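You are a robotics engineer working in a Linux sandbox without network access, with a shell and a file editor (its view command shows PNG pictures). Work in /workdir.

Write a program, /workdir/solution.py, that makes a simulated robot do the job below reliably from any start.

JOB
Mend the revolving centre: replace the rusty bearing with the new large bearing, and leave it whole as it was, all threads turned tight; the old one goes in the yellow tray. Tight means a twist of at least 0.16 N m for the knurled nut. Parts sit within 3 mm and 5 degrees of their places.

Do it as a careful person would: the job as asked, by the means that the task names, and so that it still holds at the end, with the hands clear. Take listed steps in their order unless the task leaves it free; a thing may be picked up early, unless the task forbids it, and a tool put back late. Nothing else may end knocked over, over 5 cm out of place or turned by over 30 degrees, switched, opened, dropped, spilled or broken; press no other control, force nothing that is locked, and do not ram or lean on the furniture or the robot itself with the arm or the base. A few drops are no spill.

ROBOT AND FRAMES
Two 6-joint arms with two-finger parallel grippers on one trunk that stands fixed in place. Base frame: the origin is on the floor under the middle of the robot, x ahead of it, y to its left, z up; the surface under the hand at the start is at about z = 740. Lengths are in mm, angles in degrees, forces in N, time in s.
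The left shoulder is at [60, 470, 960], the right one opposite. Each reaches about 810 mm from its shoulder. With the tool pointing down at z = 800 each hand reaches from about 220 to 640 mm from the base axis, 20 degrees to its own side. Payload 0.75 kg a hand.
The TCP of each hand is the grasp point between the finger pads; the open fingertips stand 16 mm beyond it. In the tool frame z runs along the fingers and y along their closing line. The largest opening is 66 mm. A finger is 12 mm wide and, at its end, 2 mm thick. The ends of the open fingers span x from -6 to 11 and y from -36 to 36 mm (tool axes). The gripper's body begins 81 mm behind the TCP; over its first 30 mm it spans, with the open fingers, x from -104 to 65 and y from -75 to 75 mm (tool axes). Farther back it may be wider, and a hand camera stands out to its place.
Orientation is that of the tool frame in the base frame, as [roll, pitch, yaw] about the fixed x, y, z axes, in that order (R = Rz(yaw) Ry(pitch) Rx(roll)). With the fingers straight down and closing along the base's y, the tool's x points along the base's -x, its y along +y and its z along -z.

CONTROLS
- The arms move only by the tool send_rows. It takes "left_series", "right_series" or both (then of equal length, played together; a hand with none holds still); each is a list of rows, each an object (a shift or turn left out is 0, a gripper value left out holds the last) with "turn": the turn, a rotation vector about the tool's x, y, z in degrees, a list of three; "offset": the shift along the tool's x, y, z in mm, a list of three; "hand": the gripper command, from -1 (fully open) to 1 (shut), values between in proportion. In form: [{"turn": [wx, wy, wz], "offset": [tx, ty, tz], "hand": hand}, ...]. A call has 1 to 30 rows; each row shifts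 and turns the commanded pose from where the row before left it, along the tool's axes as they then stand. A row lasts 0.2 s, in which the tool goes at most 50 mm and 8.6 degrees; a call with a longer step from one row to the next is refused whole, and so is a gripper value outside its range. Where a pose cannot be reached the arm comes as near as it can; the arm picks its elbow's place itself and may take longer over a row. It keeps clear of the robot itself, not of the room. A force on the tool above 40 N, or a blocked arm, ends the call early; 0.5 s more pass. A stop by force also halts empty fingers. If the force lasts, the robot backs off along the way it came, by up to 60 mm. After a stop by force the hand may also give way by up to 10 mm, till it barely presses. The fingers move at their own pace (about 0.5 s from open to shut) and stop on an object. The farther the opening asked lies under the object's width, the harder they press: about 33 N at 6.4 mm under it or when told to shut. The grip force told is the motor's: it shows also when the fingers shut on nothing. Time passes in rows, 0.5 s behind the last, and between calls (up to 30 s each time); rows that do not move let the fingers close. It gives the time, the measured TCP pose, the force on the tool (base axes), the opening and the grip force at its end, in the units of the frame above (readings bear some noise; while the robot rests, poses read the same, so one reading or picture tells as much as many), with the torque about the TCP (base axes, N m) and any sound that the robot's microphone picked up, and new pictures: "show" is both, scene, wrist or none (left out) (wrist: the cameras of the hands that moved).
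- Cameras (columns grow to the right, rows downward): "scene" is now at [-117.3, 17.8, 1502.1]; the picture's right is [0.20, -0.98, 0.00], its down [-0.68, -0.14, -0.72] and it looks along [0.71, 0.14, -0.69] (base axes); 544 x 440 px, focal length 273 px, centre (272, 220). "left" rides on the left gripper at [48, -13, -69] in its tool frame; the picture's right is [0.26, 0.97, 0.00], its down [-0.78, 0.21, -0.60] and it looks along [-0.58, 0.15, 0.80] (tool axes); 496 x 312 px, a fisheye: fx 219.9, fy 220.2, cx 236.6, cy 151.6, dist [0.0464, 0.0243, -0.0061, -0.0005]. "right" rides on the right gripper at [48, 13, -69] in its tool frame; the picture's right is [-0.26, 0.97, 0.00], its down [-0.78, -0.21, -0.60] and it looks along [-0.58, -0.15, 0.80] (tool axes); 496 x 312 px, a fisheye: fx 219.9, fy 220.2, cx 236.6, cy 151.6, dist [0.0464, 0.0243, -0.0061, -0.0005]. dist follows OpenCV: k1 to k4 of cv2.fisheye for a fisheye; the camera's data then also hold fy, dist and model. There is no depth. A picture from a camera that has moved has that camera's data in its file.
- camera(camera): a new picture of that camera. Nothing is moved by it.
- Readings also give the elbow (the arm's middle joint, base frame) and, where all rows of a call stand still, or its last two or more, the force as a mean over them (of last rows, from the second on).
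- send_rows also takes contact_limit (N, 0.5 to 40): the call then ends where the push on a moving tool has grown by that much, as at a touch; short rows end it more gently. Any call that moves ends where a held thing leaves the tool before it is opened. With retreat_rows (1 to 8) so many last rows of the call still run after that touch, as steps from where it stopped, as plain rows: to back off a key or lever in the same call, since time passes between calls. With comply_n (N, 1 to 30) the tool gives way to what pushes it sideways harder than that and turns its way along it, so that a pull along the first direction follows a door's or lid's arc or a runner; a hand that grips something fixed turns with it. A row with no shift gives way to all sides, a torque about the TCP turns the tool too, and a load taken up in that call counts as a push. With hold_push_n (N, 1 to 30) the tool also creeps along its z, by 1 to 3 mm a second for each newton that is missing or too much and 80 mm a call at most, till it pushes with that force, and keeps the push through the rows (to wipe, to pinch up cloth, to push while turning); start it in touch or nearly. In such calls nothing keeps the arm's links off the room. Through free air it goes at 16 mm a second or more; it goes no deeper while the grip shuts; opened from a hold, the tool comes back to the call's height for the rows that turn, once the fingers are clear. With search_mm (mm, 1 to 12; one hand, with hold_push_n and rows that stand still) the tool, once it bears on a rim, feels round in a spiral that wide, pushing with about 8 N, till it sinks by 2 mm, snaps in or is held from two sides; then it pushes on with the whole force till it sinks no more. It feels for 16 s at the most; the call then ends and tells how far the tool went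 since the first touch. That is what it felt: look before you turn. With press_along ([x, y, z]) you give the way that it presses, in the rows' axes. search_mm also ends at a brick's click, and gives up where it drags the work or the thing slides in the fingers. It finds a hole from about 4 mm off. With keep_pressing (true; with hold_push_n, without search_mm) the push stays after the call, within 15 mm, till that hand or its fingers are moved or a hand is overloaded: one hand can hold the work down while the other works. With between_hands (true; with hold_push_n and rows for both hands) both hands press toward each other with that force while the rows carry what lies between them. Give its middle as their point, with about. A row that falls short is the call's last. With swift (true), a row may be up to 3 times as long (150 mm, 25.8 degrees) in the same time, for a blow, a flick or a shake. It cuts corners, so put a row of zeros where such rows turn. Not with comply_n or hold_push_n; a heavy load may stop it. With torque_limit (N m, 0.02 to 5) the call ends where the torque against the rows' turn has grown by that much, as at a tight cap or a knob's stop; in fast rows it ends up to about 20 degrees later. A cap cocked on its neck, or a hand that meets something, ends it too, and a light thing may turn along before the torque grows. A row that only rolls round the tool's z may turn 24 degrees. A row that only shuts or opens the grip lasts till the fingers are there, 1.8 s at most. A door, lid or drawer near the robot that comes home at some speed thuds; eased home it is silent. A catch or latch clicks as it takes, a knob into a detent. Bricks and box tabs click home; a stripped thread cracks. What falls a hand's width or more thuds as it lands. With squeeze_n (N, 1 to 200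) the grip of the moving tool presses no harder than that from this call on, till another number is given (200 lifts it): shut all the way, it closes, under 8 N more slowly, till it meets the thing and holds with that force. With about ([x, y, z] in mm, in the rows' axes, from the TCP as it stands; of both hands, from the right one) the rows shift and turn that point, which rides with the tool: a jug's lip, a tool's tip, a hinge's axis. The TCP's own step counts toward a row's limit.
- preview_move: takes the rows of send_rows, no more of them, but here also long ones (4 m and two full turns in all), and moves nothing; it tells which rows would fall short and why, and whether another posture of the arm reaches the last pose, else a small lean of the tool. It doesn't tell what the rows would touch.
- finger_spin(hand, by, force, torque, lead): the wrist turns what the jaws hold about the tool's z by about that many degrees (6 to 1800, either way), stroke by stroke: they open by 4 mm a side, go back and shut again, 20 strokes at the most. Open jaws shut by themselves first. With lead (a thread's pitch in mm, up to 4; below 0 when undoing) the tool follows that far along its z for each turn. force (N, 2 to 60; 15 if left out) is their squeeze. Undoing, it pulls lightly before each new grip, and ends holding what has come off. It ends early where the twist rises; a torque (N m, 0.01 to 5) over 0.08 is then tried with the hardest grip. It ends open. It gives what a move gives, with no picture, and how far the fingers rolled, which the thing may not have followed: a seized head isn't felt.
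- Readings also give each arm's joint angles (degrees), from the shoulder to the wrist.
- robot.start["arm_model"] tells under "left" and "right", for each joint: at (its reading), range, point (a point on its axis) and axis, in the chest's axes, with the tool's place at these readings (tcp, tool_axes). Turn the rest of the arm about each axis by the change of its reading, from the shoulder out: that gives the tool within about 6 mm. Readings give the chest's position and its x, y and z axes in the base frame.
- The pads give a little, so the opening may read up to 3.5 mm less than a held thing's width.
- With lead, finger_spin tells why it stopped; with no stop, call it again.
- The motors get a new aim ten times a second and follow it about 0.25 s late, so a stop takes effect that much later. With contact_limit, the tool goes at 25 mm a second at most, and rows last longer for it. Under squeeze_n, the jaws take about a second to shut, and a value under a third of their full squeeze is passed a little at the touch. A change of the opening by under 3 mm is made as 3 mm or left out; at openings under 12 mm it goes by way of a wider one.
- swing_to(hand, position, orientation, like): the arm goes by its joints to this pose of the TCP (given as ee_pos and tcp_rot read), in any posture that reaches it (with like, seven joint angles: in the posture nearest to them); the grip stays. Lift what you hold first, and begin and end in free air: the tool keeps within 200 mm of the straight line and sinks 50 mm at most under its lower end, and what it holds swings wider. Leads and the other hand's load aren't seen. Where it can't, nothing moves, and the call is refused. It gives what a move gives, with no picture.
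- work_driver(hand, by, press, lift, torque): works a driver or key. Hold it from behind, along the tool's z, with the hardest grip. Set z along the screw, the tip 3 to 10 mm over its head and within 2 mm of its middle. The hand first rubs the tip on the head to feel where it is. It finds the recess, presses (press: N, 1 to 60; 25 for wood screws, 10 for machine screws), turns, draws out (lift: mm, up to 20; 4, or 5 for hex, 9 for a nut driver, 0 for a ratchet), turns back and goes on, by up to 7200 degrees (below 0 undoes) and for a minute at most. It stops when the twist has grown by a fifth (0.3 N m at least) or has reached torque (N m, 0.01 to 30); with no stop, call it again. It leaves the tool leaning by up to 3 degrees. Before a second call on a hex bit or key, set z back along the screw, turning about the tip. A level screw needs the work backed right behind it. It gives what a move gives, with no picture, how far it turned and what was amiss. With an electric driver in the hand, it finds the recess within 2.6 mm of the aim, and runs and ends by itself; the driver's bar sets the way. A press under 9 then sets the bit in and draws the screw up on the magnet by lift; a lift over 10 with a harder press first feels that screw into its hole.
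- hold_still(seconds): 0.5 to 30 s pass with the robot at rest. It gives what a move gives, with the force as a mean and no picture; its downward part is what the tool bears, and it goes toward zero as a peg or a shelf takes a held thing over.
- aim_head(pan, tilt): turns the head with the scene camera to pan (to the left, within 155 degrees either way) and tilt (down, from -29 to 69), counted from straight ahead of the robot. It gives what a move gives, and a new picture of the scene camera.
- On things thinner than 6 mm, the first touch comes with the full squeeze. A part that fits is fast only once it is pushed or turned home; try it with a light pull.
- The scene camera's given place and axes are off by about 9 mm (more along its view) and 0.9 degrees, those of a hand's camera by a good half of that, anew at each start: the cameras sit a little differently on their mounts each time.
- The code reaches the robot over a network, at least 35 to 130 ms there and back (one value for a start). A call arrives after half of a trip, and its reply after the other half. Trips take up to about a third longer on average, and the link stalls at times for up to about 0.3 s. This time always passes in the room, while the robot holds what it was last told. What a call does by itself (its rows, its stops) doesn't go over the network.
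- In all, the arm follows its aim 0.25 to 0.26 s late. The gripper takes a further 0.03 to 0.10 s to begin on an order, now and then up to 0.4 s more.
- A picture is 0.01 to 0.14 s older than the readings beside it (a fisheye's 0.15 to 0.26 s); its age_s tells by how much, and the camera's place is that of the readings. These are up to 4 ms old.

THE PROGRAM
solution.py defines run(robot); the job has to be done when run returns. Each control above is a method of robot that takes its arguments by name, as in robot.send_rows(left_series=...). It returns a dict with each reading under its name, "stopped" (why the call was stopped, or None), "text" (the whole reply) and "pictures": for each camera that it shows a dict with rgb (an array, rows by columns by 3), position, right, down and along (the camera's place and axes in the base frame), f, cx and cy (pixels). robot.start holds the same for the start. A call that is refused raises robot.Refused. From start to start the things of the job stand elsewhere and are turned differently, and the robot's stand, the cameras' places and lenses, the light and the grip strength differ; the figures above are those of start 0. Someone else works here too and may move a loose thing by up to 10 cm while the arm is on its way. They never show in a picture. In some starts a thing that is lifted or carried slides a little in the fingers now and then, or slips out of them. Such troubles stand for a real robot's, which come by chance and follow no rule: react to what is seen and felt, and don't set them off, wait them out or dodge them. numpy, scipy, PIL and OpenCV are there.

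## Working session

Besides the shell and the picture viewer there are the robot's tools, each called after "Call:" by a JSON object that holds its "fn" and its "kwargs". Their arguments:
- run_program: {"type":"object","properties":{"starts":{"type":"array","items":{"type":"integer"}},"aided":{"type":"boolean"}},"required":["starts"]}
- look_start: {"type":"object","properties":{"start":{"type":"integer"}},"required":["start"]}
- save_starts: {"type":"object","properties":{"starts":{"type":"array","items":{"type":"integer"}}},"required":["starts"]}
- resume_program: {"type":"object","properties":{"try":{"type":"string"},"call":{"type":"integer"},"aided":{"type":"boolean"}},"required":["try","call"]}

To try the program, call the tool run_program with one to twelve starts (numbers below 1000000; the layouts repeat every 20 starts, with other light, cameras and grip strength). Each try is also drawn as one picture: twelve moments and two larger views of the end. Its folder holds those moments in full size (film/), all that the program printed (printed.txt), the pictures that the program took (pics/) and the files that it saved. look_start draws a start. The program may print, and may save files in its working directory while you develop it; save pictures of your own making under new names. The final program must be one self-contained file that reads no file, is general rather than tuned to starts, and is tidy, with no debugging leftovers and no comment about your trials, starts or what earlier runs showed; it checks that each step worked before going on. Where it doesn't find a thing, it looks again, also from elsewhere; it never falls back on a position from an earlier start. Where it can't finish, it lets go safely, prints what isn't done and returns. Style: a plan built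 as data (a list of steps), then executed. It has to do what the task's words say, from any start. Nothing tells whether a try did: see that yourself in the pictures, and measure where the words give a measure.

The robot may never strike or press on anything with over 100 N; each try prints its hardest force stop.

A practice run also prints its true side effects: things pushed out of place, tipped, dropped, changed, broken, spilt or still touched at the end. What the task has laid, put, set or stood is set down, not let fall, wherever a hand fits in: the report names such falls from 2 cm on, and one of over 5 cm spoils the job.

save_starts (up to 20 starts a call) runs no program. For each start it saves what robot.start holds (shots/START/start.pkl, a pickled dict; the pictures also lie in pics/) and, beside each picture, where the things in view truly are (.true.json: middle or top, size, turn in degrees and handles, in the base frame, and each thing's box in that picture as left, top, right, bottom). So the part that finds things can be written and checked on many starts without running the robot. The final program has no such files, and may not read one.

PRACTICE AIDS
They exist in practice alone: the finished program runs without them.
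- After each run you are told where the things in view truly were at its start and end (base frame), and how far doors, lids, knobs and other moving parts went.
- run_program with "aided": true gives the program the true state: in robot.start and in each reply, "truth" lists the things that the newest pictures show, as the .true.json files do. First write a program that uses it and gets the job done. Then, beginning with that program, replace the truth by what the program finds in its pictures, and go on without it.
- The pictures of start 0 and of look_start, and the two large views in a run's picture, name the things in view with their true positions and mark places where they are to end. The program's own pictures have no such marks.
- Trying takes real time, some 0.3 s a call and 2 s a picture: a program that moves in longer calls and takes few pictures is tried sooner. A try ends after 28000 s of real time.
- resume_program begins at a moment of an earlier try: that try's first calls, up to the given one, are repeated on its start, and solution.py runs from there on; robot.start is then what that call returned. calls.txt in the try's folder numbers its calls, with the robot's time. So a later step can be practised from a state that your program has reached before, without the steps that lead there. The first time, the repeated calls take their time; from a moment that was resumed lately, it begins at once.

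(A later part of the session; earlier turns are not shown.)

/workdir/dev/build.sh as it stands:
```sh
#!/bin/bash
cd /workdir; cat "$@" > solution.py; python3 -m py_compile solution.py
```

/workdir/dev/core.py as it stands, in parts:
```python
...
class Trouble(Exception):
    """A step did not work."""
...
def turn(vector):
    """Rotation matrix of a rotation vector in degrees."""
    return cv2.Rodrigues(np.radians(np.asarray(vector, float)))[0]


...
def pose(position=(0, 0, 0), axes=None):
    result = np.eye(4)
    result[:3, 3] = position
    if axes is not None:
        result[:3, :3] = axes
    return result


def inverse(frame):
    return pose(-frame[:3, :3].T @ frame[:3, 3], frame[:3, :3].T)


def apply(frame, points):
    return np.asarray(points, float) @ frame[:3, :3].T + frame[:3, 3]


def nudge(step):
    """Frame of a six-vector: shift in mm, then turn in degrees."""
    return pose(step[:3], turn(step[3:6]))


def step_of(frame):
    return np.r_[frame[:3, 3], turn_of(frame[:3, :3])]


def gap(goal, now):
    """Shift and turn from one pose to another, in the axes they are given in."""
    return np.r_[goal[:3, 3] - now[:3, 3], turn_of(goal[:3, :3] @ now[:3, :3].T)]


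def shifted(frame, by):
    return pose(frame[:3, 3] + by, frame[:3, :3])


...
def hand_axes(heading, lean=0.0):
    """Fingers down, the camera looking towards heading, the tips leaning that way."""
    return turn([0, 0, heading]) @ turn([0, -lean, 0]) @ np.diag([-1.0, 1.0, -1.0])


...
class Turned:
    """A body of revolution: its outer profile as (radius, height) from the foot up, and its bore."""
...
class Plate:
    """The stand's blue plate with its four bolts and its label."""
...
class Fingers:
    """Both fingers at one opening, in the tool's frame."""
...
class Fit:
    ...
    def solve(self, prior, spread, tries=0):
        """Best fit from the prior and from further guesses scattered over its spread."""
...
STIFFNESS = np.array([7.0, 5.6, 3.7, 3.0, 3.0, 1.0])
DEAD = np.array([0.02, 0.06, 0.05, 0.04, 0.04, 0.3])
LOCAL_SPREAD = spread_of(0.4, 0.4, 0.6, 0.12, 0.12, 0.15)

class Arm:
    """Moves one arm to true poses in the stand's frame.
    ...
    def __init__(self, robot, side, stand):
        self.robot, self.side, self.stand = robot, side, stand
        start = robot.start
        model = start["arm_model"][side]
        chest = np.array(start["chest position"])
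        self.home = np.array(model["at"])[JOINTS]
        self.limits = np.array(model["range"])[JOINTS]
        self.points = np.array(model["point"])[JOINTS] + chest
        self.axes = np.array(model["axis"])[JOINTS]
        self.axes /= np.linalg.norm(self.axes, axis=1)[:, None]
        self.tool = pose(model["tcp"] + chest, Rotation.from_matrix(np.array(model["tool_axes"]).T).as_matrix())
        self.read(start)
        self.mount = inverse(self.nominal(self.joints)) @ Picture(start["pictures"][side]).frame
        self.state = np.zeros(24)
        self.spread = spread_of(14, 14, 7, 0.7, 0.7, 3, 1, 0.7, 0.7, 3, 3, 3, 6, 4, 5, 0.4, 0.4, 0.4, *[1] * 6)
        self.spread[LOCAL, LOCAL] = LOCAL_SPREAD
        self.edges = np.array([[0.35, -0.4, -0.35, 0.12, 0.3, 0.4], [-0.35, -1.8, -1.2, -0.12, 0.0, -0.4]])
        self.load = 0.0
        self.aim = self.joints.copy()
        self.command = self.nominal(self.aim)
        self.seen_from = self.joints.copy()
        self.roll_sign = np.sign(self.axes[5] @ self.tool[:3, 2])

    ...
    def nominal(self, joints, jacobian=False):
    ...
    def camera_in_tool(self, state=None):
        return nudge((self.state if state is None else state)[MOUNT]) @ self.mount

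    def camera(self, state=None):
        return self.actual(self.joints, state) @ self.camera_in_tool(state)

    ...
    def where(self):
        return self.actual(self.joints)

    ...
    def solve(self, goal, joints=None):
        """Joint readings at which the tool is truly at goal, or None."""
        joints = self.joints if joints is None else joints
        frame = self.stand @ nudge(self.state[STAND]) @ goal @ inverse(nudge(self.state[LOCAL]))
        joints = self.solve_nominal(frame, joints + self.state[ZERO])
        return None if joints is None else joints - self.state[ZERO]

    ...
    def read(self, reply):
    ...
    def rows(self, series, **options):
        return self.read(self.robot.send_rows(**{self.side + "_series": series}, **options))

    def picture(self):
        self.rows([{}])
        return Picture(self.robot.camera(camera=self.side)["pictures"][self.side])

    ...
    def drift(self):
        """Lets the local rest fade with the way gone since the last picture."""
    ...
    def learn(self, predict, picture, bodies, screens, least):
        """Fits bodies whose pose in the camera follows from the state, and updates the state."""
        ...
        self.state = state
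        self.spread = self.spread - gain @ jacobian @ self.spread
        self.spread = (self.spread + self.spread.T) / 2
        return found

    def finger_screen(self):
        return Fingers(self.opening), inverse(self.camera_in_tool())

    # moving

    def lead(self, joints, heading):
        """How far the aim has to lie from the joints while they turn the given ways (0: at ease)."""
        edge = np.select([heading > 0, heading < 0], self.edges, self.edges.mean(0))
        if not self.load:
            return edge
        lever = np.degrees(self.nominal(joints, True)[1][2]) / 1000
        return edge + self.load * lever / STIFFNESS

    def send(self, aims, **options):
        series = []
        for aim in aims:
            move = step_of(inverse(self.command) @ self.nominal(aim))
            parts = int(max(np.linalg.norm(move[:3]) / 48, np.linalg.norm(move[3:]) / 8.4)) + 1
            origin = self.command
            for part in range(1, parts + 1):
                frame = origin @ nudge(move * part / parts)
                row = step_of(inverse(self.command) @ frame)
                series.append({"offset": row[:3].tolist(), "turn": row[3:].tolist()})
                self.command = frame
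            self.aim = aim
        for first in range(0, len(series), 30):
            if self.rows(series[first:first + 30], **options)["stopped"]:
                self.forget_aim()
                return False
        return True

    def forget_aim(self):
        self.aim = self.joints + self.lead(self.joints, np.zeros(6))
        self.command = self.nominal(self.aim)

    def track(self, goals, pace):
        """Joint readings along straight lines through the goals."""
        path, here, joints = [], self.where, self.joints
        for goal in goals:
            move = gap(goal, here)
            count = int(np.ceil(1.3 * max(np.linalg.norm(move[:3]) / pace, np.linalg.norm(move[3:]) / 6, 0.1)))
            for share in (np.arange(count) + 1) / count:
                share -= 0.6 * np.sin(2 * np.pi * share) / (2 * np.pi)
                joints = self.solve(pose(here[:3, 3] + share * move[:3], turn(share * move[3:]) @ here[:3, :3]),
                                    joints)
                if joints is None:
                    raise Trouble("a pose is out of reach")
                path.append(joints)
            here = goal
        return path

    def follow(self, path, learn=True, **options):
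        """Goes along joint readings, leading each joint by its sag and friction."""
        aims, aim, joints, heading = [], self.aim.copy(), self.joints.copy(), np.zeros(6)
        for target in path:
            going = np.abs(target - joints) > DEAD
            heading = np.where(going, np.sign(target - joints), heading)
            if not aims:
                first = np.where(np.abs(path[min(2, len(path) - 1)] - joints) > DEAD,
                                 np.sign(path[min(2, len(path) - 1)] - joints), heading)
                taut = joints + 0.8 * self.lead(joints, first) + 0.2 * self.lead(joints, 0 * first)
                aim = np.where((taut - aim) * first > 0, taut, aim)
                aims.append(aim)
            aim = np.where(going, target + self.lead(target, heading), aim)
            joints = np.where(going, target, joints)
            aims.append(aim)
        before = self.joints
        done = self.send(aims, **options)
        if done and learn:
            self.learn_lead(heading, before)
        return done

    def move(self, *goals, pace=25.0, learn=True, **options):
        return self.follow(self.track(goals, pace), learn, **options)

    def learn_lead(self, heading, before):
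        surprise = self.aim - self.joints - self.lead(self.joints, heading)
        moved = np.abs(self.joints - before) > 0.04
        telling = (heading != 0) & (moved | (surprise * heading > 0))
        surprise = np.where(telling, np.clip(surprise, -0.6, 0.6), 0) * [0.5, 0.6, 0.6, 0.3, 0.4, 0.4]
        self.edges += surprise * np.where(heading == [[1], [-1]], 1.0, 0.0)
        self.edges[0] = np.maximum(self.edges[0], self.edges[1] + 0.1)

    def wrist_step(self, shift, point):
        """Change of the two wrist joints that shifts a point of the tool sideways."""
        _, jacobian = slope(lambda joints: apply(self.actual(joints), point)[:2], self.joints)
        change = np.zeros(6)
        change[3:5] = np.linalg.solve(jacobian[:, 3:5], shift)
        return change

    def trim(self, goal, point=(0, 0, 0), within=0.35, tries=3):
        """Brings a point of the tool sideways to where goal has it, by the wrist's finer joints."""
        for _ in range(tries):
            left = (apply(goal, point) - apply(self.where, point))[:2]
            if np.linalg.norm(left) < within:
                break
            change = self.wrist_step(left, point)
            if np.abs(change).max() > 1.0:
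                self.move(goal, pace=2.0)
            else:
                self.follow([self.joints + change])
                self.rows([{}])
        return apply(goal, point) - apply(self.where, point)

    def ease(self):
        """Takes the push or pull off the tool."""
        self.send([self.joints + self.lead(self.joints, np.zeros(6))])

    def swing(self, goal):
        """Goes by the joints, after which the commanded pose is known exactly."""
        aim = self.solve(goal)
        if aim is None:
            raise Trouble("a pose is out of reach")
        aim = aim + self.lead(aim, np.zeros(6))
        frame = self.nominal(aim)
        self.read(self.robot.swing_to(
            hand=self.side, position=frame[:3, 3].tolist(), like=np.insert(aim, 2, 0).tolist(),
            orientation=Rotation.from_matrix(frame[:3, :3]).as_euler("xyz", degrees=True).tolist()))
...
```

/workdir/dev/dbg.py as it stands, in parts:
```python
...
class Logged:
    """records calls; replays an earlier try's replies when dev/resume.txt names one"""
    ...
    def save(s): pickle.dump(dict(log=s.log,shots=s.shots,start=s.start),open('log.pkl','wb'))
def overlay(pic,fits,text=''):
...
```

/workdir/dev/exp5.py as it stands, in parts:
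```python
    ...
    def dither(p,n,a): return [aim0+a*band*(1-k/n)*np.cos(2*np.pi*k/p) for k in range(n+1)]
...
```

View /workdir/pics/m.png

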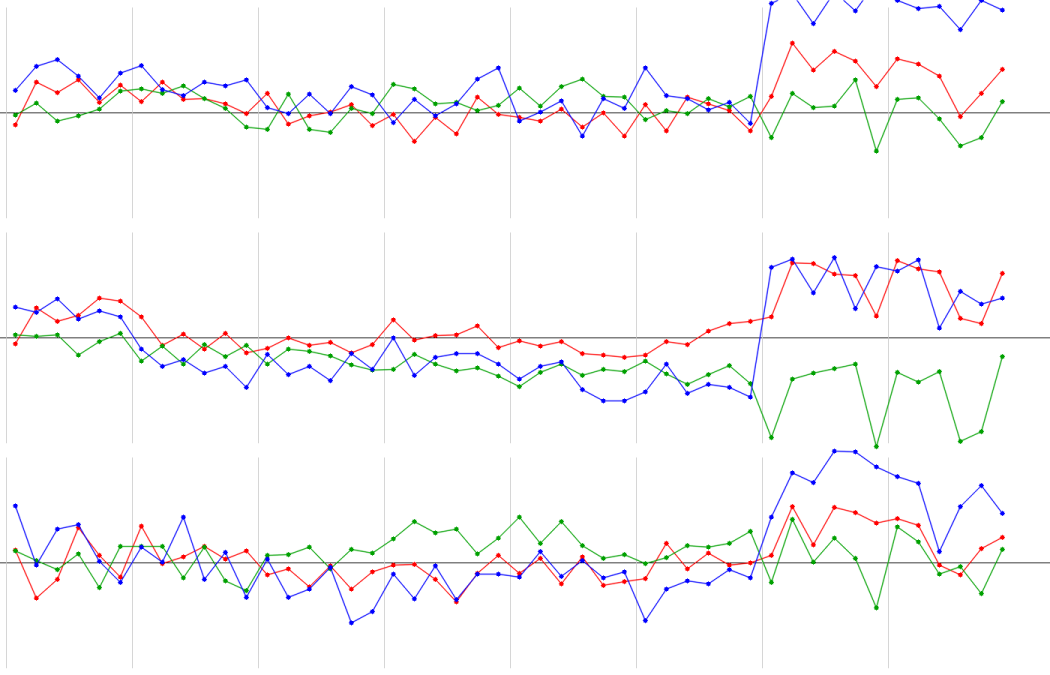

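```bash
cd /workdir
python3 - <<'E'
s=open('dev/core.py').read()
a=s.index("    # moving\n");
s=s[:a]+'''    # moving

    def lead(self, joints):
        """How far the aim lies from the joints when their friction is at ease."""
        if not self.load:
            return self.sag
        lever = np.degrees(self.nominal(joints, True)[1][2]) / 1000
        return self.sag + self.load * lever / STIFFNESS

    def send(self, aims, **options):
        series, reach = [], 3 if options.get("swift") else 1
        for aim in aims:
            move = step_of(inverse(self.command) @ self.nominal(aim))
            parts = int(max(np.linalg.norm(move[:3]) / 48, np.linalg.norm(move[3:]) / 8.4) / reach) + 1
            origin = self.command
            for part in range(1, parts + 1):
                frame = origin @ nudge(move * part / parts)
                row = step_of(inverse(self.command) @ frame)
                series.append({"offset": row[:3].tolist(), "turn": row[3:].tolist()})
                self.command = frame
            self.aim = aim
        for first in range(0, len(series), 30):
            if self.rows(series[first:first + 30], **options)["stopped"]:
                self.forget_aim()
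                return False
        return True

    def forget_aim(self):
        """After a stop the commanded pose is the measured one."""
        self.aim = self.joints.copy()
        self.command = self.nominal(self.aim)

    def joints_at(self, poses):
        path = [self.joints]
        for goal in poses:
            path.append(self.solve(goal, path[-1]))
            if path[-1] is None:
                raise Trouble("a pose is out of reach")
        return np.array(path[1:])

    def line(self, goals, pace):
        """Poses along straight lines through the goals."""
        poses, here = [], self.where
        for goal in goals:
            move = gap(goal, here)
            count = int(np.ceil(1.3 * max(np.linalg.norm(move[:3]) / pace, np.linalg.norm(move[3:]) / 6, 0.1)))
            for share in (np.arange(count) + 1) / count:
                share -= 0.6 * np.sin(2 * np.pi * share) / (2 * np.pi)
                poses.append(pose(here[:3, 3] + share * move[:3], turn(share * move[3:]) @ here[:3, :3]))
            here = goal
        return poses

    def follow(self, poses, shake=0.0, **options):
        """Goes through the poses, one a row, leading each joint by its sag and sliding friction."""
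        path = self.joints_at(poses)
        heading = np.tanh(np.diff(np.vstack([self.joints, path]), axis=0) / 0.05)
        wave = np.cos(np.pi / 2 * np.arange(len(path)))[:, None]
        extra = shake * wave * SHAKE + (0.4 if shake else 0.7) * heading * BAND
        aims = [joints + self.lead(joints) + more for joints, more in zip(path, extra)]
        return self.send(aims + [aims[-1], path[-1] + self.lead(path[-1])], **options)

    def move(self, *goals, pace=25.0, **options):
        return self.follow(self.line(goals, pace), **options)

    def settle(self, goal, within=1.0, upright=1.5, tries=4, point=(0, 0, 0)):
        """Comes to rest at goal by a dying wiggle that frees the joints from their friction."""
        for attempt in range(tries):
            joints = self.joints_at([goal])[0]
            aim = joints + self.lead(joints)
            self.send([aim + 2.2 * SHAKE * (1 - row / 12) * np.cos(np.pi / 2 * row) for row in range(13)])
            self.sag = self.sag + np.clip(joints - self.joints, -0.7, 0.7) * (0.5 if attempt else 0.7)
            left = apply(goal, point) - apply(self.where, point)
            if np.hypot(*left[:2]) < within and abs(left[2]) < upright:
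                break
        self.settled = attempt + 1
        return left

    def ease(self):
        """Takes the push or pull off the tool."""
        self.send([self.joints + self.lead(self.joints)])

    def swing(self, goal):
        """Goes by the joints, after which the commanded pose is known exactly."""
        aim = self.joints_at([goal])[0]
        aim = aim + self.lead(aim)
        frame = self.nominal(aim)
        self.read(self.robot.swing_to(
            hand=self.side, position=frame[:3, 3].tolist(), like=np.insert(aim, 2, 0).tolist(),
            orientation=Rotation.from_matrix(frame[:3, :3]).as_euler("xyz", degrees=True).tolist()))
        self.aim, self.command = aim, frame

    def roll(self, angle, pace=24.0, **options):
        """Turns the last joint alone, clockwise as seen from behind the tool."""
        count = int(np.ceil(abs(angle) / pace))
        reply = self.rows([{"turn": [0, 0, angle / count]}] * count, **options)
        self.aim = self.aim + [0, 0, 0, 0, 0, angle * self.roll_sign]
        self.command = self.nominal(self.aim)
        if reply["stopped"]:
            self.forget_aim()
        return reply

    def open_to(self, width):
        self.rows([{"hand": float(np.clip(1 - width / 33.3, -1, 1))}])

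    def shut(self, **options):
        self.rows([{"hand": 1.0}], **options)
'''
s=s.replace('''        self.edges = np.array([[0.35, -0.4, -0.35, 0.12, 0.3, 0.4], [-0.35, -1.8, -1.2, -0.12, 0.0, -0.4]])
''','''        self.sag = np.array([0.0, -1.05, -0.8, -0.05, 0.3, 0.0])
''')
s=s.replace("DEAD = np.array([0.02, 0.06, 0.05, 0.04, 0.04, 0.3])\n","BAND = np.array([0.35, 0.75, 0.55, 0.15, 0.25, 0.4])\nSHAKE = np.array([0.35, 0.75, 0.6, 0.25, -0.45, 0.0])\n")
open('dev/core.py','w').write(s)
s=open('dev/dbg.py').read()
s+='''_log=open('log.txt','w')
def say(*a): print(*a,file=_log,flush=True)
'''
open('dev/dbg.py','w').write(s)
E
cat > dev/exp6.py <<'E'

POST=Turned([(20,11),(20,46),(12,46),(12,68)],outlined=False)
CONE=Turned([(27.1,0),(27.1,25.8),(14.3,48)],rings=[(27.1,0),(27.1,25.8)])
COLLAR=Turned([(13.6,0),(13.6,10)],rings=[(13.6,0)])
NUT=Turned([(13.85,0),(13.85,14)],bore=5.3,rings=[(13.85,.5),(13.85,14),(5.3,14)])
GHOST=Turned([(19,46),(19,102),(8,102),(6,138)],outlined=False)
#          seat  height width tip
PARTS={'knurled nut':(123.5,14,28,1.5),'flanged collar':(101.5,22,27,13.5),'cone head':(65,48,54,10),'small bearing':(93,9,32,0),
       'brass spacer':(78,15,23,2.5),'rusty bearing':(68,10,35,0),'large bearing':(68,10,35,0)}
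def run(robot):
    robot=Logged(robot)
    try: X(robot).main()
    except Trouble as e: say('TROUBLE',e)
    finally: robot.save()
class X:
    def __init__(s,robot):
        s.robot=robot;s.C=C=np.array(robot.truth['knurled nut']['centre'])
        stand=pose([C[0],C[1],740])
        s.A=Arm(robot,'left',stand);B=Arm(robot,'right',stand)
        B.swing(pose([250-C[0],-350-C[1],300],hand_axes(30)))
        s.hd=np.degrees(np.arctan2(C[1]-470,C[0]-60));s.spots={}
        s.bodies=[(Plate(),pose()),(POST,pose()),(CONE,pose([0,0,65])),(COLLAR,pose([0,0,113])),(NUT,pose([0,0,124]))]
    def tr(s,n):
        t=s.robot.truth.get(n)
        return None if t is None else (np.array(t['centre'])-[s.C[0],s.C[1],740+PARTS[n][1]/2],t['tilt'])
    def look(s,tag,fingers=False,learn=True,held=None):
        A=s.A;robot=s.robot
        p=A.picture();A.drift();fits=[]
        if fingers:
            A.learn(lambda s:inverse(A.camera_in_tool(s)),p,[(Fingers(A.opening),pose())],(),.5);fits.append(A.last_fit)
        if learn:
            sc=[A.finger_screen()]
            if held:
                _,h,wd,tip=PARTS[held];sc.append((Turned([(wd/2+2,0),(wd/2+2,h)]),inverse(A.camera_in_tool())@s.hold))
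            f=A.learn(lambda s:inverse(A.camera(s)),p,s.bodies,sc,.45);fits.append(A.last_fit)
        robot.shots.append(dict(tag=tag,n=robot.n,cam=A.camera(),tool=A.where,opening=A.opening,truth=dict(robot.truth)))
        cv2.imwrite('v%02d.jpg'%len(robot.shots),overlay(p,fits,tag)[:,:,::-1])
    def P(s,h,d,z,lean=0,xy=(0,0)): return pose(turn([0,0,h])@[-d,0,z]+[xy[0],xy[1],0],hand_axes(h,lean))
    def arrive(s,goal,**k):
        s.A.move(goal,pace=8);e0=gap(goal,s.A.where)[:3];e=s.A.settle(goal,point=(0,0,10),**k)
        say('  arrive',e0,e,s.A.settled,'tilt %.2f'%np.linalg.norm(gap(goal,s.A.where)[3:5]))
    def park(s,name,xy):
        A=s.A;P=s.P;hd=s.hd;z=s.hold[2,3];s.spots[name]=xy
        A.move(P(hd,0,190),P(hd,0,190,xy=xy),P(hd,0,z+15,xy=xy));s.look(name+' held',learn=False)
        A.move(P(hd,0,z-4,xy=xy),pace=3);say('down',name,A.where[:3,3],z,A.force);A.load=0;A.ease()
        A.open_to(min(66,A.opening+14));A.move(P(hd,0,z+40,xy=xy),pace=8);s.look(name+' parked',learn=False);say(s.tr(name))
        A.move(P(hd,0,190,xy=xy))
    def grasp(s,name,h):
        A=s.A;P=s.P
        seat,_,width,tip=PARTS[name]
        A.open_to(min(66,width+14))
        A.move(P(h,0,180));s.look(name+' over')
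        s.arrive(P(h,0,seat+tip+16))
        A.shut();A.load=4.3*(name=='cone head');s.hold=inverse(A.where)@pose([0,0,seat],turn([0,0,h]));s.h=h
        say('  grasp',name,'op',A.opening,'hold',s.hold[:3,3])
    def at(s): return (s.A.where@s.hold)[:3,3]
    def slide(s,z0,z1,pace,twist,shake,off=(0,0),**k):
        n=int(np.ceil(abs(z1-z0)/pace/12))*12 if twist else int(np.ceil(abs(z1-z0)/pace))
        t=np.arange(1,n+1);a=twist*(np.abs((t-3)%12-6)-3)
        ps=[pose([off[0],off[1],z0+(z1-z0)*i/n],turn([0,0,s.h+b]))@inverse(s.hold) for i,b in zip(t,a)]
        ok=s.A.follow(ps,shake,**(dict(swift=True) if twist>8 else {}),**k)
        say('   slide %.0f->%.0f'%(z0,z1),s.at(),'F',s.A.force.round(0),'op',s.A.opening,s.A.reply['stopped'] or '');return ok
    def prefix(s):
        A=s.A;P=s.P;hd=s.hd
        A.swing(P(hd,60,220));s.look('a',True)
        A.open_to(45)
        A.move(P(hd+45,40,190));s.look('b',True)
        A.move(P(hd-30,40,190));s.look('c',True)
        h0=hd-120
        A.move(P(h0,0,170));s.look('d')
        z=141.5
        s.arrive(P(h0,0,z))
        for i in range(16):
            e=gap(P(h0,0,z),A.where)[:3]
            if np.hypot(*e[:2])>1.2 or abs(e[2])>2: A.settle(P(h0,0,z));say('  resettle',i,e,A.settled)
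            A.shut()
            A.roll(-240)
            if i>=7:
                w1=A.where[:3,3]
                A.move(shifted(A.where,[0,0,6]),pace=2);w2=A.where[:3,3]
                if w2[2]-w1[2]>2.5: break
            A.ease()
            A.open_to(38)
            A.roll(240)
            z+=1.0
        s.hold=pose([0,0,w1[2]-133],np.diag([-1.,1,-1]))
        A.move(shifted(A.where,[0,0,25]),pace=5);s.look('nut off',learn=False)
        say('nut off',i,A.where[:3,3],s.tr('knurled nut'))
        s.park('knurled nut',(0,130));del s.bodies[-1]
        s.grasp('flanged collar',hd);del s.bodies[-1]
        s.slide(101.5,150,2,20,0);s.look('lifted',held='flanged collar');say(s.tr('flanged collar'))
        s.park('flanged collar',(-65,130))
        s.grasp('cone head',hd);s.bodies[-1]=(GHOST,pose())
        s.slide(65,155,2.5,20,0);s.look('lifted',held='cone head');say(s.tr('cone head'))
        s.park('cone head',(-140,140))
        say('PREFIX',s.robot.n,A.sag)
    def cycle(s,name,stops,twist,shake,off):
        A=s.A;seat=PARTS[name][0];say('CYCLE',name,twist,shake,off)
        s.grasp(name,s.hd)
        s.slide(seat,seat+24,2,twist,shake) and s.slide(seat+24,146,2.5,twist,shake)
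        s.look('lifted',held=name);say('  lifted',s.at(),s.tr(name))
        z=146;A.settle(pose([off[0],off[1],z],turn([0,0,s.h]))@inverse(s.hold),point=s.hold[:3,3])
        for z1 in stops:
            s.slide(z,z1,1.6,twist,shake,off);z=z1
            if s.at()[2]>z1+5: say('  BLOCKED');break
        A.ease();A.open_to(PARTS[name][2]+14);s.look('placed',learn=False);say('  placed',s.tr(name))
        A.move(s.P(s.hd,0,180),pace=8)
    def off(s,name,xy):
        s.grasp(name,s.hd);s.slide(PARTS[name][0],146,2,20,0);s.look('lifted',held=name);say('  lifted',s.at(),s.tr(name));s.park(name,xy)
    def main(s):
        s.prefix()
        s.cycle('small bearing',(130,112,90),20,0,(0,0))
        s.cycle('small bearing',(130,112,90),20,1.3,(1.5,0))
        s.off('small bearing',(0,210));s.off('brass spacer',(-65,210))
        s.cycle('rusty bearing',(130,112,84,65),20,0,(0,0))
        s.cycle('rusty bearing',(130,112,84,65),20,1.3,(1.5,0))
        s.cycle('rusty bearing',(130,112,84,65),8,0,(0,0))
E
dev/build.sh dev/core.py dev/dbg.py dev/exp6.py
```

```text
(no output)
```

Call:
{"fn": "run_program", "kwargs": {"starts": [1,2,3], "aided": true}}

```text
start 1: the program ran to its end; ended at 675 s after 320 calls; force stops 0; side effects: none; picture: runs/010_start1/film.png
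truly, at the start (base frame, mm): large bearing middle [531.0, 57.0, 745.0], turned 49.0 degrees; cone head middle [480.0, 140.0, 829.0], turned -90.0 degrees; flanged collar middle [480.0, 140.0, 852.0], turned -90.0 degrees; knurled nut middle [480.0, 140.0, 871.0], turned -90.0 degrees; scrap tray top [386.0, 19.0, 744.0], turned -157.0 degrees; yellow tray middle [386.0, 19.0, 752.0], turned -157.0 degrees
truly, at the end (base frame, mm): large bearing middle [531.0, 57.0, 745.0], turned 49.0 degrees; brass spacer middle [424.0, 346.0, 747.0], turned -92.0 degrees; small bearing middle [483.0, 346.0, 744.0], turned -96.0 degrees; cone head middle [343.0, 277.0, 764.0], turned -90.0 degrees; flanged collar middle [418.0, 267.0, 751.0], turned -91.0 degrees; knurled nut middle [482.0, 267.0, 747.0], turned -98.0 degrees; rusty bearing middle [480.0, 140.0, 819.0], turned -93.0 degrees; scrap tray top [386.0, 19.0, 744.0], turned -157.0 degrees; yellow tray middle [386.0, 19.0, 752.0], turned -157.0 degrees; leaflet middle [731.0, 257.0, 873.0], turned -96.0 degrees

start 2: the program ran to its end; ended at 631 s after 299 calls; force stops 0; side effects: none; picture: runs/010_start2/film.png
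truly, at the start (base frame, mm): large bearing middle [568.0, 30.0, 745.0], turned -21.0 degrees; cone head middle [480.0, 90.0, 829.0], turned -90.0 degrees; knurled nut middle [480.0, 90.0, 871.0], turned -90.0 degrees; scrap tray top [342.0, 26.0, 744.0], turned -27.0 degrees; yellow tray middle [342.0, 26.0, 752.0], turned -27.0 degrees
truly, at the end (base frame, mm): large bearing middle [568.0, 30.0, 745.0], turned -21.0 degrees; brass spacer middle [415.0, 298.0, 747.0], turned -90.0 degrees; small bearing middle [484.0, 299.0, 744.0], turned -98.0 degrees; cone head middle [343.0, 227.0, 764.0], turned -90.0 degrees; flanged collar middle [415.0, 220.0, 751.0], turned -90.0 degrees; knurled nut middle [480.0, 218.0, 747.0], turned 30.0 degrees; rusty bearing middle [480.0, 90.0, 819.0], turned -96.0 degrees; scrap tray top [342.0, 26.0, 744.0], turned -27.0 degrees; yellow tray middle [342.0, 26.0, 752.0], turned -27.0 degrees; leaflet middle [782.0, 58.0, 873.0], turned -96.0 degrees

start 3: the program ran to its end; ended at 655 s after 312 calls; force stops 0; side effects: none; picture: runs/010_start3/film.png
truly, at the start (base frame, mm): large bearing middle [481.0, 33.0, 745.0], turned -147.0 degrees; cone head middle [480.0, 140.0, 829.0], turned -90.0 degrees; flanged collar middle [480.0, 140.0, 852.0], turned -90.0 degrees; knurled nut middle [480.0, 140.0, 871.0], turned -90.0 degrees; scrap tray top [328.0, -17.0, 744.0], turned 9.0 degrees; yellow tray middle [328.0, -17.0, 752.0], turned 9.0 degrees; leaflet middle [704.0, 113.0, 873.0], turned -106.0 degrees
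truly, at the end (base frame, mm): large bearing middle [481.0, 33.0, 745.0], turned -147.0 degrees; brass spacer middle [417.0, 349.0, 747.0], turned -90.0 degrees; small bearing middle [473.0, 354.0, 744.0], turned -72.0 degrees; cone head middle [345.0, 278.0, 764.0], turned -94.0 degrees; flanged collar middle [420.0, 267.0, 751.0], turned -93.0 degrees; knurled nut middle [480.0, 268.0, 747.0], turned 28.0 degrees; rusty bearing middle [480.0, 140.0, 817.0], turned -95.0 degrees; scrap tray top [328.0, -17.0, 744.0], turned 9.0 degrees; leaflet middle [704.0, 113.0, 873.0], turned -106.0 degrees; yellow tray middle [328.0, -17.0, 752.0], turned 9.0 degrees
```

```bash
cd /workdir; cut -c1-130 runs/010_start1/log.txt
```

```text
  arrive [ 0.37 -0.66 -0.26] [ 0.31 -0.41 -0.27] 4 tilt 0.17
  resettle 3 [-0.   -0.5  -2.38] 2
  resettle 4 [ 0.97 -1.11  0.06] 4
  resettle 7 [ 1.17 -1.43 -0.87] 4
  resettle 10 [ 2.25 -1.98 -2.49] 4
nut off 10 [ -0.85  -1.04 173.49] (array([ -1.,   0., 157.]), 1)
down knurled nut [ -0.15 129.12  17.73] 17.054929925553978 [-2.1  1.6 -0.3]
(array([  2., 127.,   0.]), 0)
  arrive [ 0.8   0.86 -3.87] [-0.74 -0.67 -2.92] 4 tilt 0.23
  grasp flanged collar op 25.7 hold [-0.21  0.15 32.34]
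   slide 102->150 [ -0.37   0.31 144.73] F [ 1. -0. -2.] op 25.7 
(array([ -1.,   0., 145.]), 2)
down flanged collar [-64.12 128.5   33.57] 32.34152797063999 [-3.4  1.6  6.4]
(array([-62., 127.,   0.]), 0)
  arrive [-0.53  1.09 -1.37] [-0.6  0.5 -0.4] 3 tilt 0.21
  grasp cone head op 53.5 hold [ 0.46 -0.13 26.35]
   slide 65->155 [ -1.39   1.6  148.15] F [ 0. -0. -5.] op 53.5 
(array([ -3.,   2., 148.]), 1)
down cone head [-138.66  137.64   28.25] 26.354623011404968 [-2.1  0.6  0.3]
(array([-137.,  137.,    0.]), 0)
PREFIX 150 [-0.06 -1.12 -0.63  0.05  0.15 -0.12]
CYCLE small bearing 20 0 (0, 0)
  arrive [-1.48 -0.14 -1.66] [-0.92  0.05 -0.59] 4 tilt 0.30
  grasp small bearing op 30.6 hold [ 0.57 -0.25 16.7 ]
   slide 93->117 [ -1.18   0.7  103.52] F [ 5. -4. -7.] op 30.4 
   slide 117->146 [ -0.32  -0.17 141.83] F [ 3. -3.  1.] op 30.4 
  lifted [ -0.33  -0.43 141.64] (array([  1. ,  -1. , 140.5]), 0)
   slide 146->130 [  1.5   -0.13 133.48] F [ 1. -2. -0.] op 30.4 
   slide 130->112 [  1.56   0.05 121.85] F [-3.  4.  7.] op 30.4 
  BLOCKED
  placed (array([  1. ,   0. , 117.5]), 18)
CYCLE small bearing 20 1.3 (1.5, 0)
  arrive [-0.69  0.44 -2.74] [-0.13 -1.29  0.12] 4 tilt 0.14
  grasp small bearing op 25.5 hold [-0.27 -0.4  15.79]
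   slide 93->117 [  1.76  -0.27 114.91] F [ 4. -2. -1.] op 25.5 
   slide 117->146 [  0.26  -0.2  145.51] F [ 2. -2.  0.] op 25.5 
  lifted [  0.47  -0.   145.46] (array([  1. ,   0. , 170.5]), 18)
   slide 146->130 [  0.86  -0.02 132.39] F [-3.  3. -1.] op 25.5 
   slide 130->112 [  2.39  -0.5  110.93] F [ 0.  0. -0.] op 25.5 
   slide 112->90 [ 0.56 -0.07 93.04] F [-2.  3.  2.] op 25.3 
  placed (array([  2. ,   0. , 117.5]), 18)
  arrive [-0.64  0.45 -4.4 ] [ 1.95 -1.21  3.89] 4 tilt 0.59
  grasp small bearing op 24.6 hold [-2.6  -0.22 12.04]
   slide 93->146 [ -1.59   1.26 144.51] F [ 0.  0. -1.] op 24.6 
  lifted [ -1.26   0.93 144.58] (array([ -1. ,   1. , 169.5]), 18)
down small bearing [  2.57 207.8   17.35] 12.037006662929855 [-4.   0.5  9. ]
(array([  3. , 206. ,  -0.5]), 0)
  arrive [ 0.16  0.41 -2.75] [ 0.67 -0.69  0.94] 2 tilt 0.07
  grasp brass spacer op 21.6 hold [-1.38 -0.16 18.97]
   slide 78->146 [ -1.3   -0.07 142.86] F [ 2. -1. -1.] op 21.6 
  lifted [ -1.19  -0.2  142.76] (array([ -2. ,   1. , 144.5]), 1)
down brass spacer [-61.25 208.12  19.08] 18.97316508428881 [-2.   0.3  3. ]
(array([-56. , 206. ,  -0.5]), 0)
CYCLE rusty bearing 20 0 (0, 0)
  arrive [-0.5   1.83 -2.36] [-0.34  0.69  1.34] 1 tilt 0.22
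  grasp rusty bearing op 33.7 hold [ 0.67 -0.05 14.67]
   slide 68->92 [-1.23  0.67 89.14] F [-0.  0. -2.] op 33.4 
   slide 92->146 [ -1.02   1.64 140.88] F [ 0. -1. -1.] op 33.4 
  lifted [ -0.45   0.92 140.89] (array([ -1.,   1., 141.]), 1)
   slide 146->130 [  0.03  -0.19 132.23] F [ 4. -2. -0.] op 33.4 
   slide 130->112 [ -1.04   0.74 113.24] F [-3.  1. -0.] op 33.4 
   slide 112->84 [-0.1  -0.15 86.06] F [ 2. -1. -0.] op 33.4 
   slide 84->65 [ 0.09 -0.22 71.33] F [ 1. -0.  5.] op 33.4 
  BLOCKED
  placed (array([ 0.,  0., 72.]), 0)
CYCLE rusty bearing 20 1.3 (1.5, 0)
  arrive [ 0.18  0.89 -2.15] [-0.88  0.38 -0.58] 3 tilt 0.22
  grasp rusty bearing op 33.4 hold [ 0.78 -0.2  16.56]
   slide 68->92 [ 0.87 -0.35 92.52] F [ 2. -2. -1.] op 33.4 
   slide 92->146 [ -0.63  -0.99 147.25] F [ 2. -2. -0.] op 33.4 
  lifted [ -0.71  -1.13 147.21] (array([ -1.,   0., 151.]), 0)
   slide 146->130 [  1.27  -0.49 128.64] F [ 1. -1. -1.] op 33.4 
   slide 130->112 [  0.53   0.1  113.54] F [-2.  2. -1.] op 33.4 
   slide 112->84 [ 0.61  0.28 83.96] F [-1.  1. -1.] op 33.4 
   slide 84->65 [ 0.12  0.04 69.14] F [-7.  4.  1.] op 33.4 
  placed (array([ 0.,  0., 73.]), 0)
CYCLE rusty bearing 8 0 (0, 0)
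  arrive [-0.93  1.57 -0.02] [-0.74  0.6   0.36] 2 tilt 0.20
  grasp rusty bearing op 33.4 hold [ 0.76  0.   15.62]
   slide 68->92 [ 0.34  0.18 87.21] F [ 4. -3. -1.] op 33.4 
   slide 92->146 [ -1.76   0.52 141.96] F [-1.  1. -2.] op 33.4 
  lifted [ -1.66   0.81 142.03] (array([ -2.,   1., 147.]), 1)
   slide 146->130 [ -0.48  -0.3  131.47] F [-3.  2. -1.] op 33.4 
   slide 130->112 [  1.33  -1.01 113.93] F [-0.  1. -0.] op 33.4 
   slide 112->84 [-0.8   0.99 83.02] F [-3.  2. -1.] op 33.4 
   slide 84->65 [ 0.27 -0.21 68.94] F [-5.  4.  1.] op 33.4 
  placed (array([ 0.,  0., 74.]), 1)
```

```bash
cd /workdir
for s in 2 3; do echo; grep -n PREFIX runs/010_start$s/log.txt; sed -n '/PREFIX/,$p' runs/010_start$s/log.txt | grep -v -e arrive -e down -e 'grasp' | sed 's/array//; s/  */ /g' | cut -c1-70 | paste -sd'|' | sed 's/|CYCLE/\nCYCLE/g'; done
```

```text
20:PREFIX 132 [ 0.02 -1.5  -0.33 -0.1  -0.18 -0.07]
PREFIX 132 [ 0.02 -1.5 -0.33 -0.1 -0.18 -0.07]
CYCLE small bearing 20 0 (0, 0)| slide 93->117 [ -0.6 0.18 104.32] F [ 6. -5. -11.] op 30.7 | slide 117->146 [ -0.43 -0.05 141.42] F [ 1. -2. -2.] op 30.7 | lifted [ -0.18 -0.14 141.47] (([ 0. , 0. , 141.5]), 1)| slide 146->130 [ -0.47 1.67 130.82] F [-4. 3. -1.] op 30.7 | slide 130->112 [ 0.13 -0.2 116.85] F [-1. 2. 1.] op 30.7 | slide 112->90 [ 0.41 -0.12 98. ] F [-5. 6. 1.] op 30.7 | BLOCKED| placed (([ 0. , 0. , 97.5]), 1)
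CYCLE small bearing 20 1.3 (1.5, 0)| slide 93->117 [ -1.05 0.72 104.9 ] F [ 3. -2. -10.] op 30.4 | slide 117->146 [ -0.22 -0.39 143.67] F [ 4. -3. 0.] op 30.4 | lifted [ -0.33 -0.41 143.57] (([ 1. , -1. , 148.5]), 2)| slide 146->130 [ 1.91 -0.74 129.43] F [ 2. -2. 0.] op 30.4 | slide 130->112 [ -0.62 0.46 112.99] F [-7. 6. -1.] op 30.4 | slide 112->90 [-0.1 0.16 96.82] F [-5. 5. 6.] op 30.4 | BLOCKED| placed (([ 0. , 0. , 101.5]), 1)| slide 93->146 [ -0.19 -0.66 141.56] F [ 4. -5. -0.] op 28.8 | lifted [ -0.29 -0.59 141.36] (([ 0. , 0. , 150.5]), 0)|(([ 4. , 209. , -0.5]), 0)| slide 78->146 [ -1.17 0.19 144.01] F [ 2. -2. -0.] op 21.8 | lifted [ -0.55 -0.47 143.89] (([ 0. , 0. , 143.5]), 0)|(([-65. , 208. , -0.5]), 0)
CYCLE rusty bearing 20 0 (0, 0)| slide 68->92 [-0.12 0.53 87.35] F [ 4. -4. -1.] op 33.9 | slide 92->146 [ -2.18 1.06 138.67] F [ 2. -1. -1.] op 33.9 | lifted [ -2.19 1.08 138.76] (([ -2., 1., 139.]), 1)| slide 146->130 [ 0.89 0.91 131.38] F [-1. -0. -0.] op 33.9 | slide 130->112 [ 0.4 0.29 112.46] F [-2. 2. -0.] op 33.9 | slide 112->84 [ 0.26 0.19 84.46] F [-2. 0. -1.] op 33.9 | slide 84->65 [ 0.32 -0.04 70.36] F [-3. 2. 4.] op 33.6 | BLOCKED| placed (([ 0., 0., 70.]), 0)
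CYCLE rusty bearing 20 1.3 (1.5, 0)| slide 68->92 [ 0.25 0.55 90.6 ] F [ 0. 1. -0.] op 33.3 | slide 92->146 [ -0. 1.37 145.14] F [-2. 3. -1.] op 33.3 | lifted [ 0. 1.12 145.2 ] (([ 1., 1., 148.]), 0)| slide 146->130 [ 2.78 -0.6 131.33] F [ 4. -3. 0.] op 33.3 | slide 130->112 [ 1.51 -0.6 116.96] F [ 1. -2. 4.] op 33.3 | slide 112->84 [ 0.28 -0.11 83.67] F [-4. 3. -1.] op 33.6 | slide 84->65 [ 0.05 -0.32 71.65] F [-3. 4. 6.] op 33.3 | BLOCKED| placed (([ 0., 0., 75.]), 6)
CYCLE rusty bearing 8 0 (0, 0)| slide 68->92 [-1.09 0.47 86.98] F [ 5. -3. -1.] op 33.3 | slide 92->146 [ -1.34 0.98 140.96] F [-1. 2. -2.] op 33.3 | lifted [ -1.19 0.94 142.01] (([ 0., 1., 149.]), 6)| slide 146->130 [ -0.94 -0.46 131.09] F [ 0. 1. -0.] op 33.3 | slide 130->112 [ -0.32 -0.53 115.89] F [-1. 1. -0.] op 33.3 | slide 112->84 [-0.36 -0.62 85.14] F [ 2. -0. -1.] op 33.3 | slide 84->65 [ 0.02 0.06 67.38] F [ 1. -0. 3.] op 33.3 | placed (([ 0., 0., 74.]), 5)

22:PREFIX 144 [ 0.03 -0.63 -1.2  -0.04 -0.    0.15]
PREFIX 144 [ 0.03 -0.63 -1.2 -0.04 -0. 0.15]
CYCLE small bearing 20 0 (0, 0)| slide 93->117 [ -0.87 0.53 103.72] F [ 4. -5. -13.] op 30.4 | slide 117->146 [ 0.72 -0.45 143.96] F [ 2. -2. -0.] op 30.4 | lifted [ 0.83 -0.56 143.94] (([ 3. , -2. , 140.5]), 0)| slide 146->130 [ 1.51 0.75 134.93] F [-3. 2. -0.] op 30.4 | slide 130->112 [ 1.68 0.72 124.38] F [-2. 2. 10.] op 30.4 | BLOCKED| placed (([ 1. , 0. , 117.5]), 18)
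CYCLE small bearing 20 1.3 (1.5, 0)| slide 93->117 [ 1.3 -0.52 116.23] F [ 4. -3. -0.] op 25.6 | slide 117->146 [ 1.61 2.08 144.29] F [ 2. -2. 0.] op 25.6 | lifted [ 1.57 2.06 144.32] (([ 3. , 1. , 168.5]), 18)| slide 146->130 [ 3.81 -0.69 133.36] F [ 2. -1. 1.] op 25.6 | slide 130->112 [ 2.23 1.82 117.69] F [-3. 4. -1.] op 25.6 | BLOCKED| placed (([ 1. , 0. , 117.5]), 19)| slide 93->146 [ -0.2 0.49 143.66] F [ 3. -2. -1.] op 25.4 | lifted [ -0.27 0.49 143.73] (([ 1. , 1. , 167.5]), 19)|(([ -7. , 214. , -0.5]), 0)| slide 78->146 [ -1.71 1.15 142.27] F [ 0. -2. -1.] op 21.7 | lifted [ -1.71 1.04 142.34] (([ -2. , 1. , 142.5]), 0)|(([-63. , 209. , -0.5]), 0)
CYCLE rusty bearing 20 0 (0, 0)| slide 68->92 [-0.39 0.18 88.93] F [ 4. -4. -1.] op 33.5 | slide 92->146 [ -2.05 1.76 143.09] F [-2. 2. -2.] op 33.5 | lifted [ -1.94 1.67 143.12] (([ -2., 1., 143.]), 1)| slide 146->130 [ -0.87 0.3 131.99] F [-2. 3. -1.] op 33.5 | slide 130->112 [ -0.63 -0.32 115.11] F [-2. 1. -0.] op 33.5 | slide 112->84 [ 0.48 -0.55 85.17] F [ 0. 0. -1.] op 33.5 | slide 84->65 [-0.14 -0.17 71.01] F [-5. 4. 2.] op 33.5 | BLOCKED| placed (([ 0., 0., 71.]), 0)
CYCLE rusty bearing 20 1.3 (1.5, 0)| slide 68->92 [ 0.21 -0.57 90.14] F [ 4. -3. -0.] op 33.4 | slide 92->146 [ -0.86 -0.23 146.79] F [-1. 1. -1.] op 33.4 | lifted [ -1.58 0.4 146.71] (([ -1., 0., 147.]), 5)| slide 146->130 [ 1.74 -0.33 131.98] F [ 2. -0. -0.] op 33.4 | slide 130->112 [ 0.21 0.42 109.69] F [ 1. -2. -0.] op 33.4 | slide 112->84 [ 0.05 0.19 82.1 ] F [ 0. 0. -1.] op 33.4 | slide 84->65 [ 0.17 0.3 71.36] F [-4. 3. 3.] op 33.4 | BLOCKED| placed (([ 0., 0., 72.]), 5)
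CYCLE rusty bearing 8 0 (0, 0)| slide 68->92 [-0.44 0.02 85.62] F [ 4. -2. -1.] op 33.4 | slide 92->146 [ -1.24 0.67 140.46] F [-1. 1. -2.] op 33.4 | lifted [ -1.15 0.75 140.62] (([ -1., 1., 145.]), 6)| slide 146->130 [ 0.05 -0.37 131.37] F [-3. 3. -2.] op 33.4 | slide 130->112 [ 0.07 0.05 114.73] F [-3. 3. -1.] op 33.4 | slide 112->84 [ 1.14 -0.74 85.81] F [-2. 2. -1.] op 33.4 | slide 84->65 [ 0.45 -0.49 72.04] F [-6. 4. 6.] op 33.4 | BLOCKED| placed (([ 0., 0., 72.]), 2)
```

```bash
cd /workdir; python3 - <<'E'
s=open('dev/exp6.py').read()
s=s[:s.index("    def main(s):")]
open('dev/exp_base.py','w').write(s)
E
cat > dev/exp7.py <<'E'
    def step(s,name,z,off=(0,0)):
        A=s.A;q=A.solve(pose([off[0],off[1],z],turn([0,0,s.h]))@inverse(s.hold));A.send([q+A.lead(q)]*2);A.rows([{}]*2)
        s.robot.camera(camera='left');say(z,s.at(),A.force.round(0),s.tr(name))
    def txt(s): return [l for l in s.A.reply['text'].split('\n') if not l.startswith(('right','chest','head','left_','clock','truth'))][:4]
    def main(s):
        s.prefix();A=s.A;n='small bearing'
        s.grasp(n,s.hd)
        for z in (98,101,104,107,110,113,116,110,104,98,92,89,86,83,80): s.step(n,z)
        A.ease();s.slide(93,146,2,20,0);s.look('lifted',held=n);say('  lifted',s.at(),s.tr(n))
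        for off in ((2,0),(-1.5,-1.5)):
            A.settle(pose([off[0],off[1],146],turn([0,0,s.h]))@inverse(s.hold),point=s.hold[:3,3]);s.slide(146,125,2,0,0,off)
            t=A.reply['clock']
            A.rows([{}]*3,hold_push_n=8,search_mm=4);s.robot.camera(camera='left');say('search',s.at(),A.force,s.tr(n),s.txt(),A.reply['clock']-t);t=A.reply['clock']
            A.rows([{'turn':[0,0,a]} for a in [8]*3+[-8]*6+[8]*3],hold_push_n=8);s.robot.camera(camera='left');say('push8',s.at(),A.force,s.tr(n),s.txt(),A.reply['clock']-t);t=A.reply['clock']
            A.rows([{}]*5,hold_push_n=25);s.robot.camera(camera='left');say('push25',s.at(),A.force,s.tr(n),s.txt(),A.reply['clock']-t)
            A.rows([{}]*3);say('after',s.at(),A.force)
            A.open_to(46);say('opened',s.at());s.robot.camera(camera='left');say(s.tr(n))
            A.aim=A.joints+A.sag;A.command=A.nominal(A.aim);A.move(s.P(s.hd,0,180),pace=8);say('up',A.where[:3,3]);A.swing(s.P(s.hd,0,180))
            s.grasp(n,s.hd);s.slide(93,146,2,20,0);s.look('lifted',held=n);say('  lifted',s.at(),s.tr(n))
E
dev/build.sh dev/core.py dev/dbg.py dev/exp_base.py dev/exp7.py; echo "010_start1 150" > dev/resume.txt; sed -n 148,152p runs/010_start1/calls.txt
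```

```text
148 287.1 s send_rows
149 287.2 s camera
150 289.6 s send_rows
151 290.6 s send_rows
152 293.8 s send_rows
```

Call:
{"fn": "resume_program", "kwargs": {"try": "010_start1", "call": 150, "aided": true}}

```text
start 1: the program ran to its end; ended at 466 s after 112 calls; force stops 0; side effects: none; picture: runs/011_start1/film.png
truly, at the start (base frame, mm): large bearing middle [531.0, 57.0, 745.0], turned 49.0 degrees; cone head middle [480.0, 140.0, 829.0], turned -90.0 degrees; flanged collar middle [480.0, 140.0, 852.0], turned -90.0 degrees; knurled nut middle [480.0, 140.0, 871.0], turned -90.0 degrees; scrap tray top [386.0, 19.0, 744.0], turned -157.0 degrees; yellow tray middle [386.0, 19.0, 752.0], turned -157.0 degrees
truly, at the end (base frame, mm): large bearing middle [531.0, 57.0, 745.0], turned 49.0 degrees; small bearing middle [494.0, 56.0, 744.0], turned 86.0 degrees; cone head middle [343.0, 277.0, 764.0], turned -90.0 degrees; flanged collar middle [418.0, 267.0, 751.0], turned -91.0 degrees; knurled nut middle [482.0, 267.0, 747.0], turned -98.0 degrees; rusty bearing middle [480.0, 140.0, 813.0], turned -91.0 degrees; scrap tray top [386.0, 19.0, 744.0], turned -157.0 degrees; yellow tray middle [386.0, 19.0, 752.0], turned -157.0 degrees; leaflet middle [731.0, 257.0, 873.0], turned -96.0 degrees
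```

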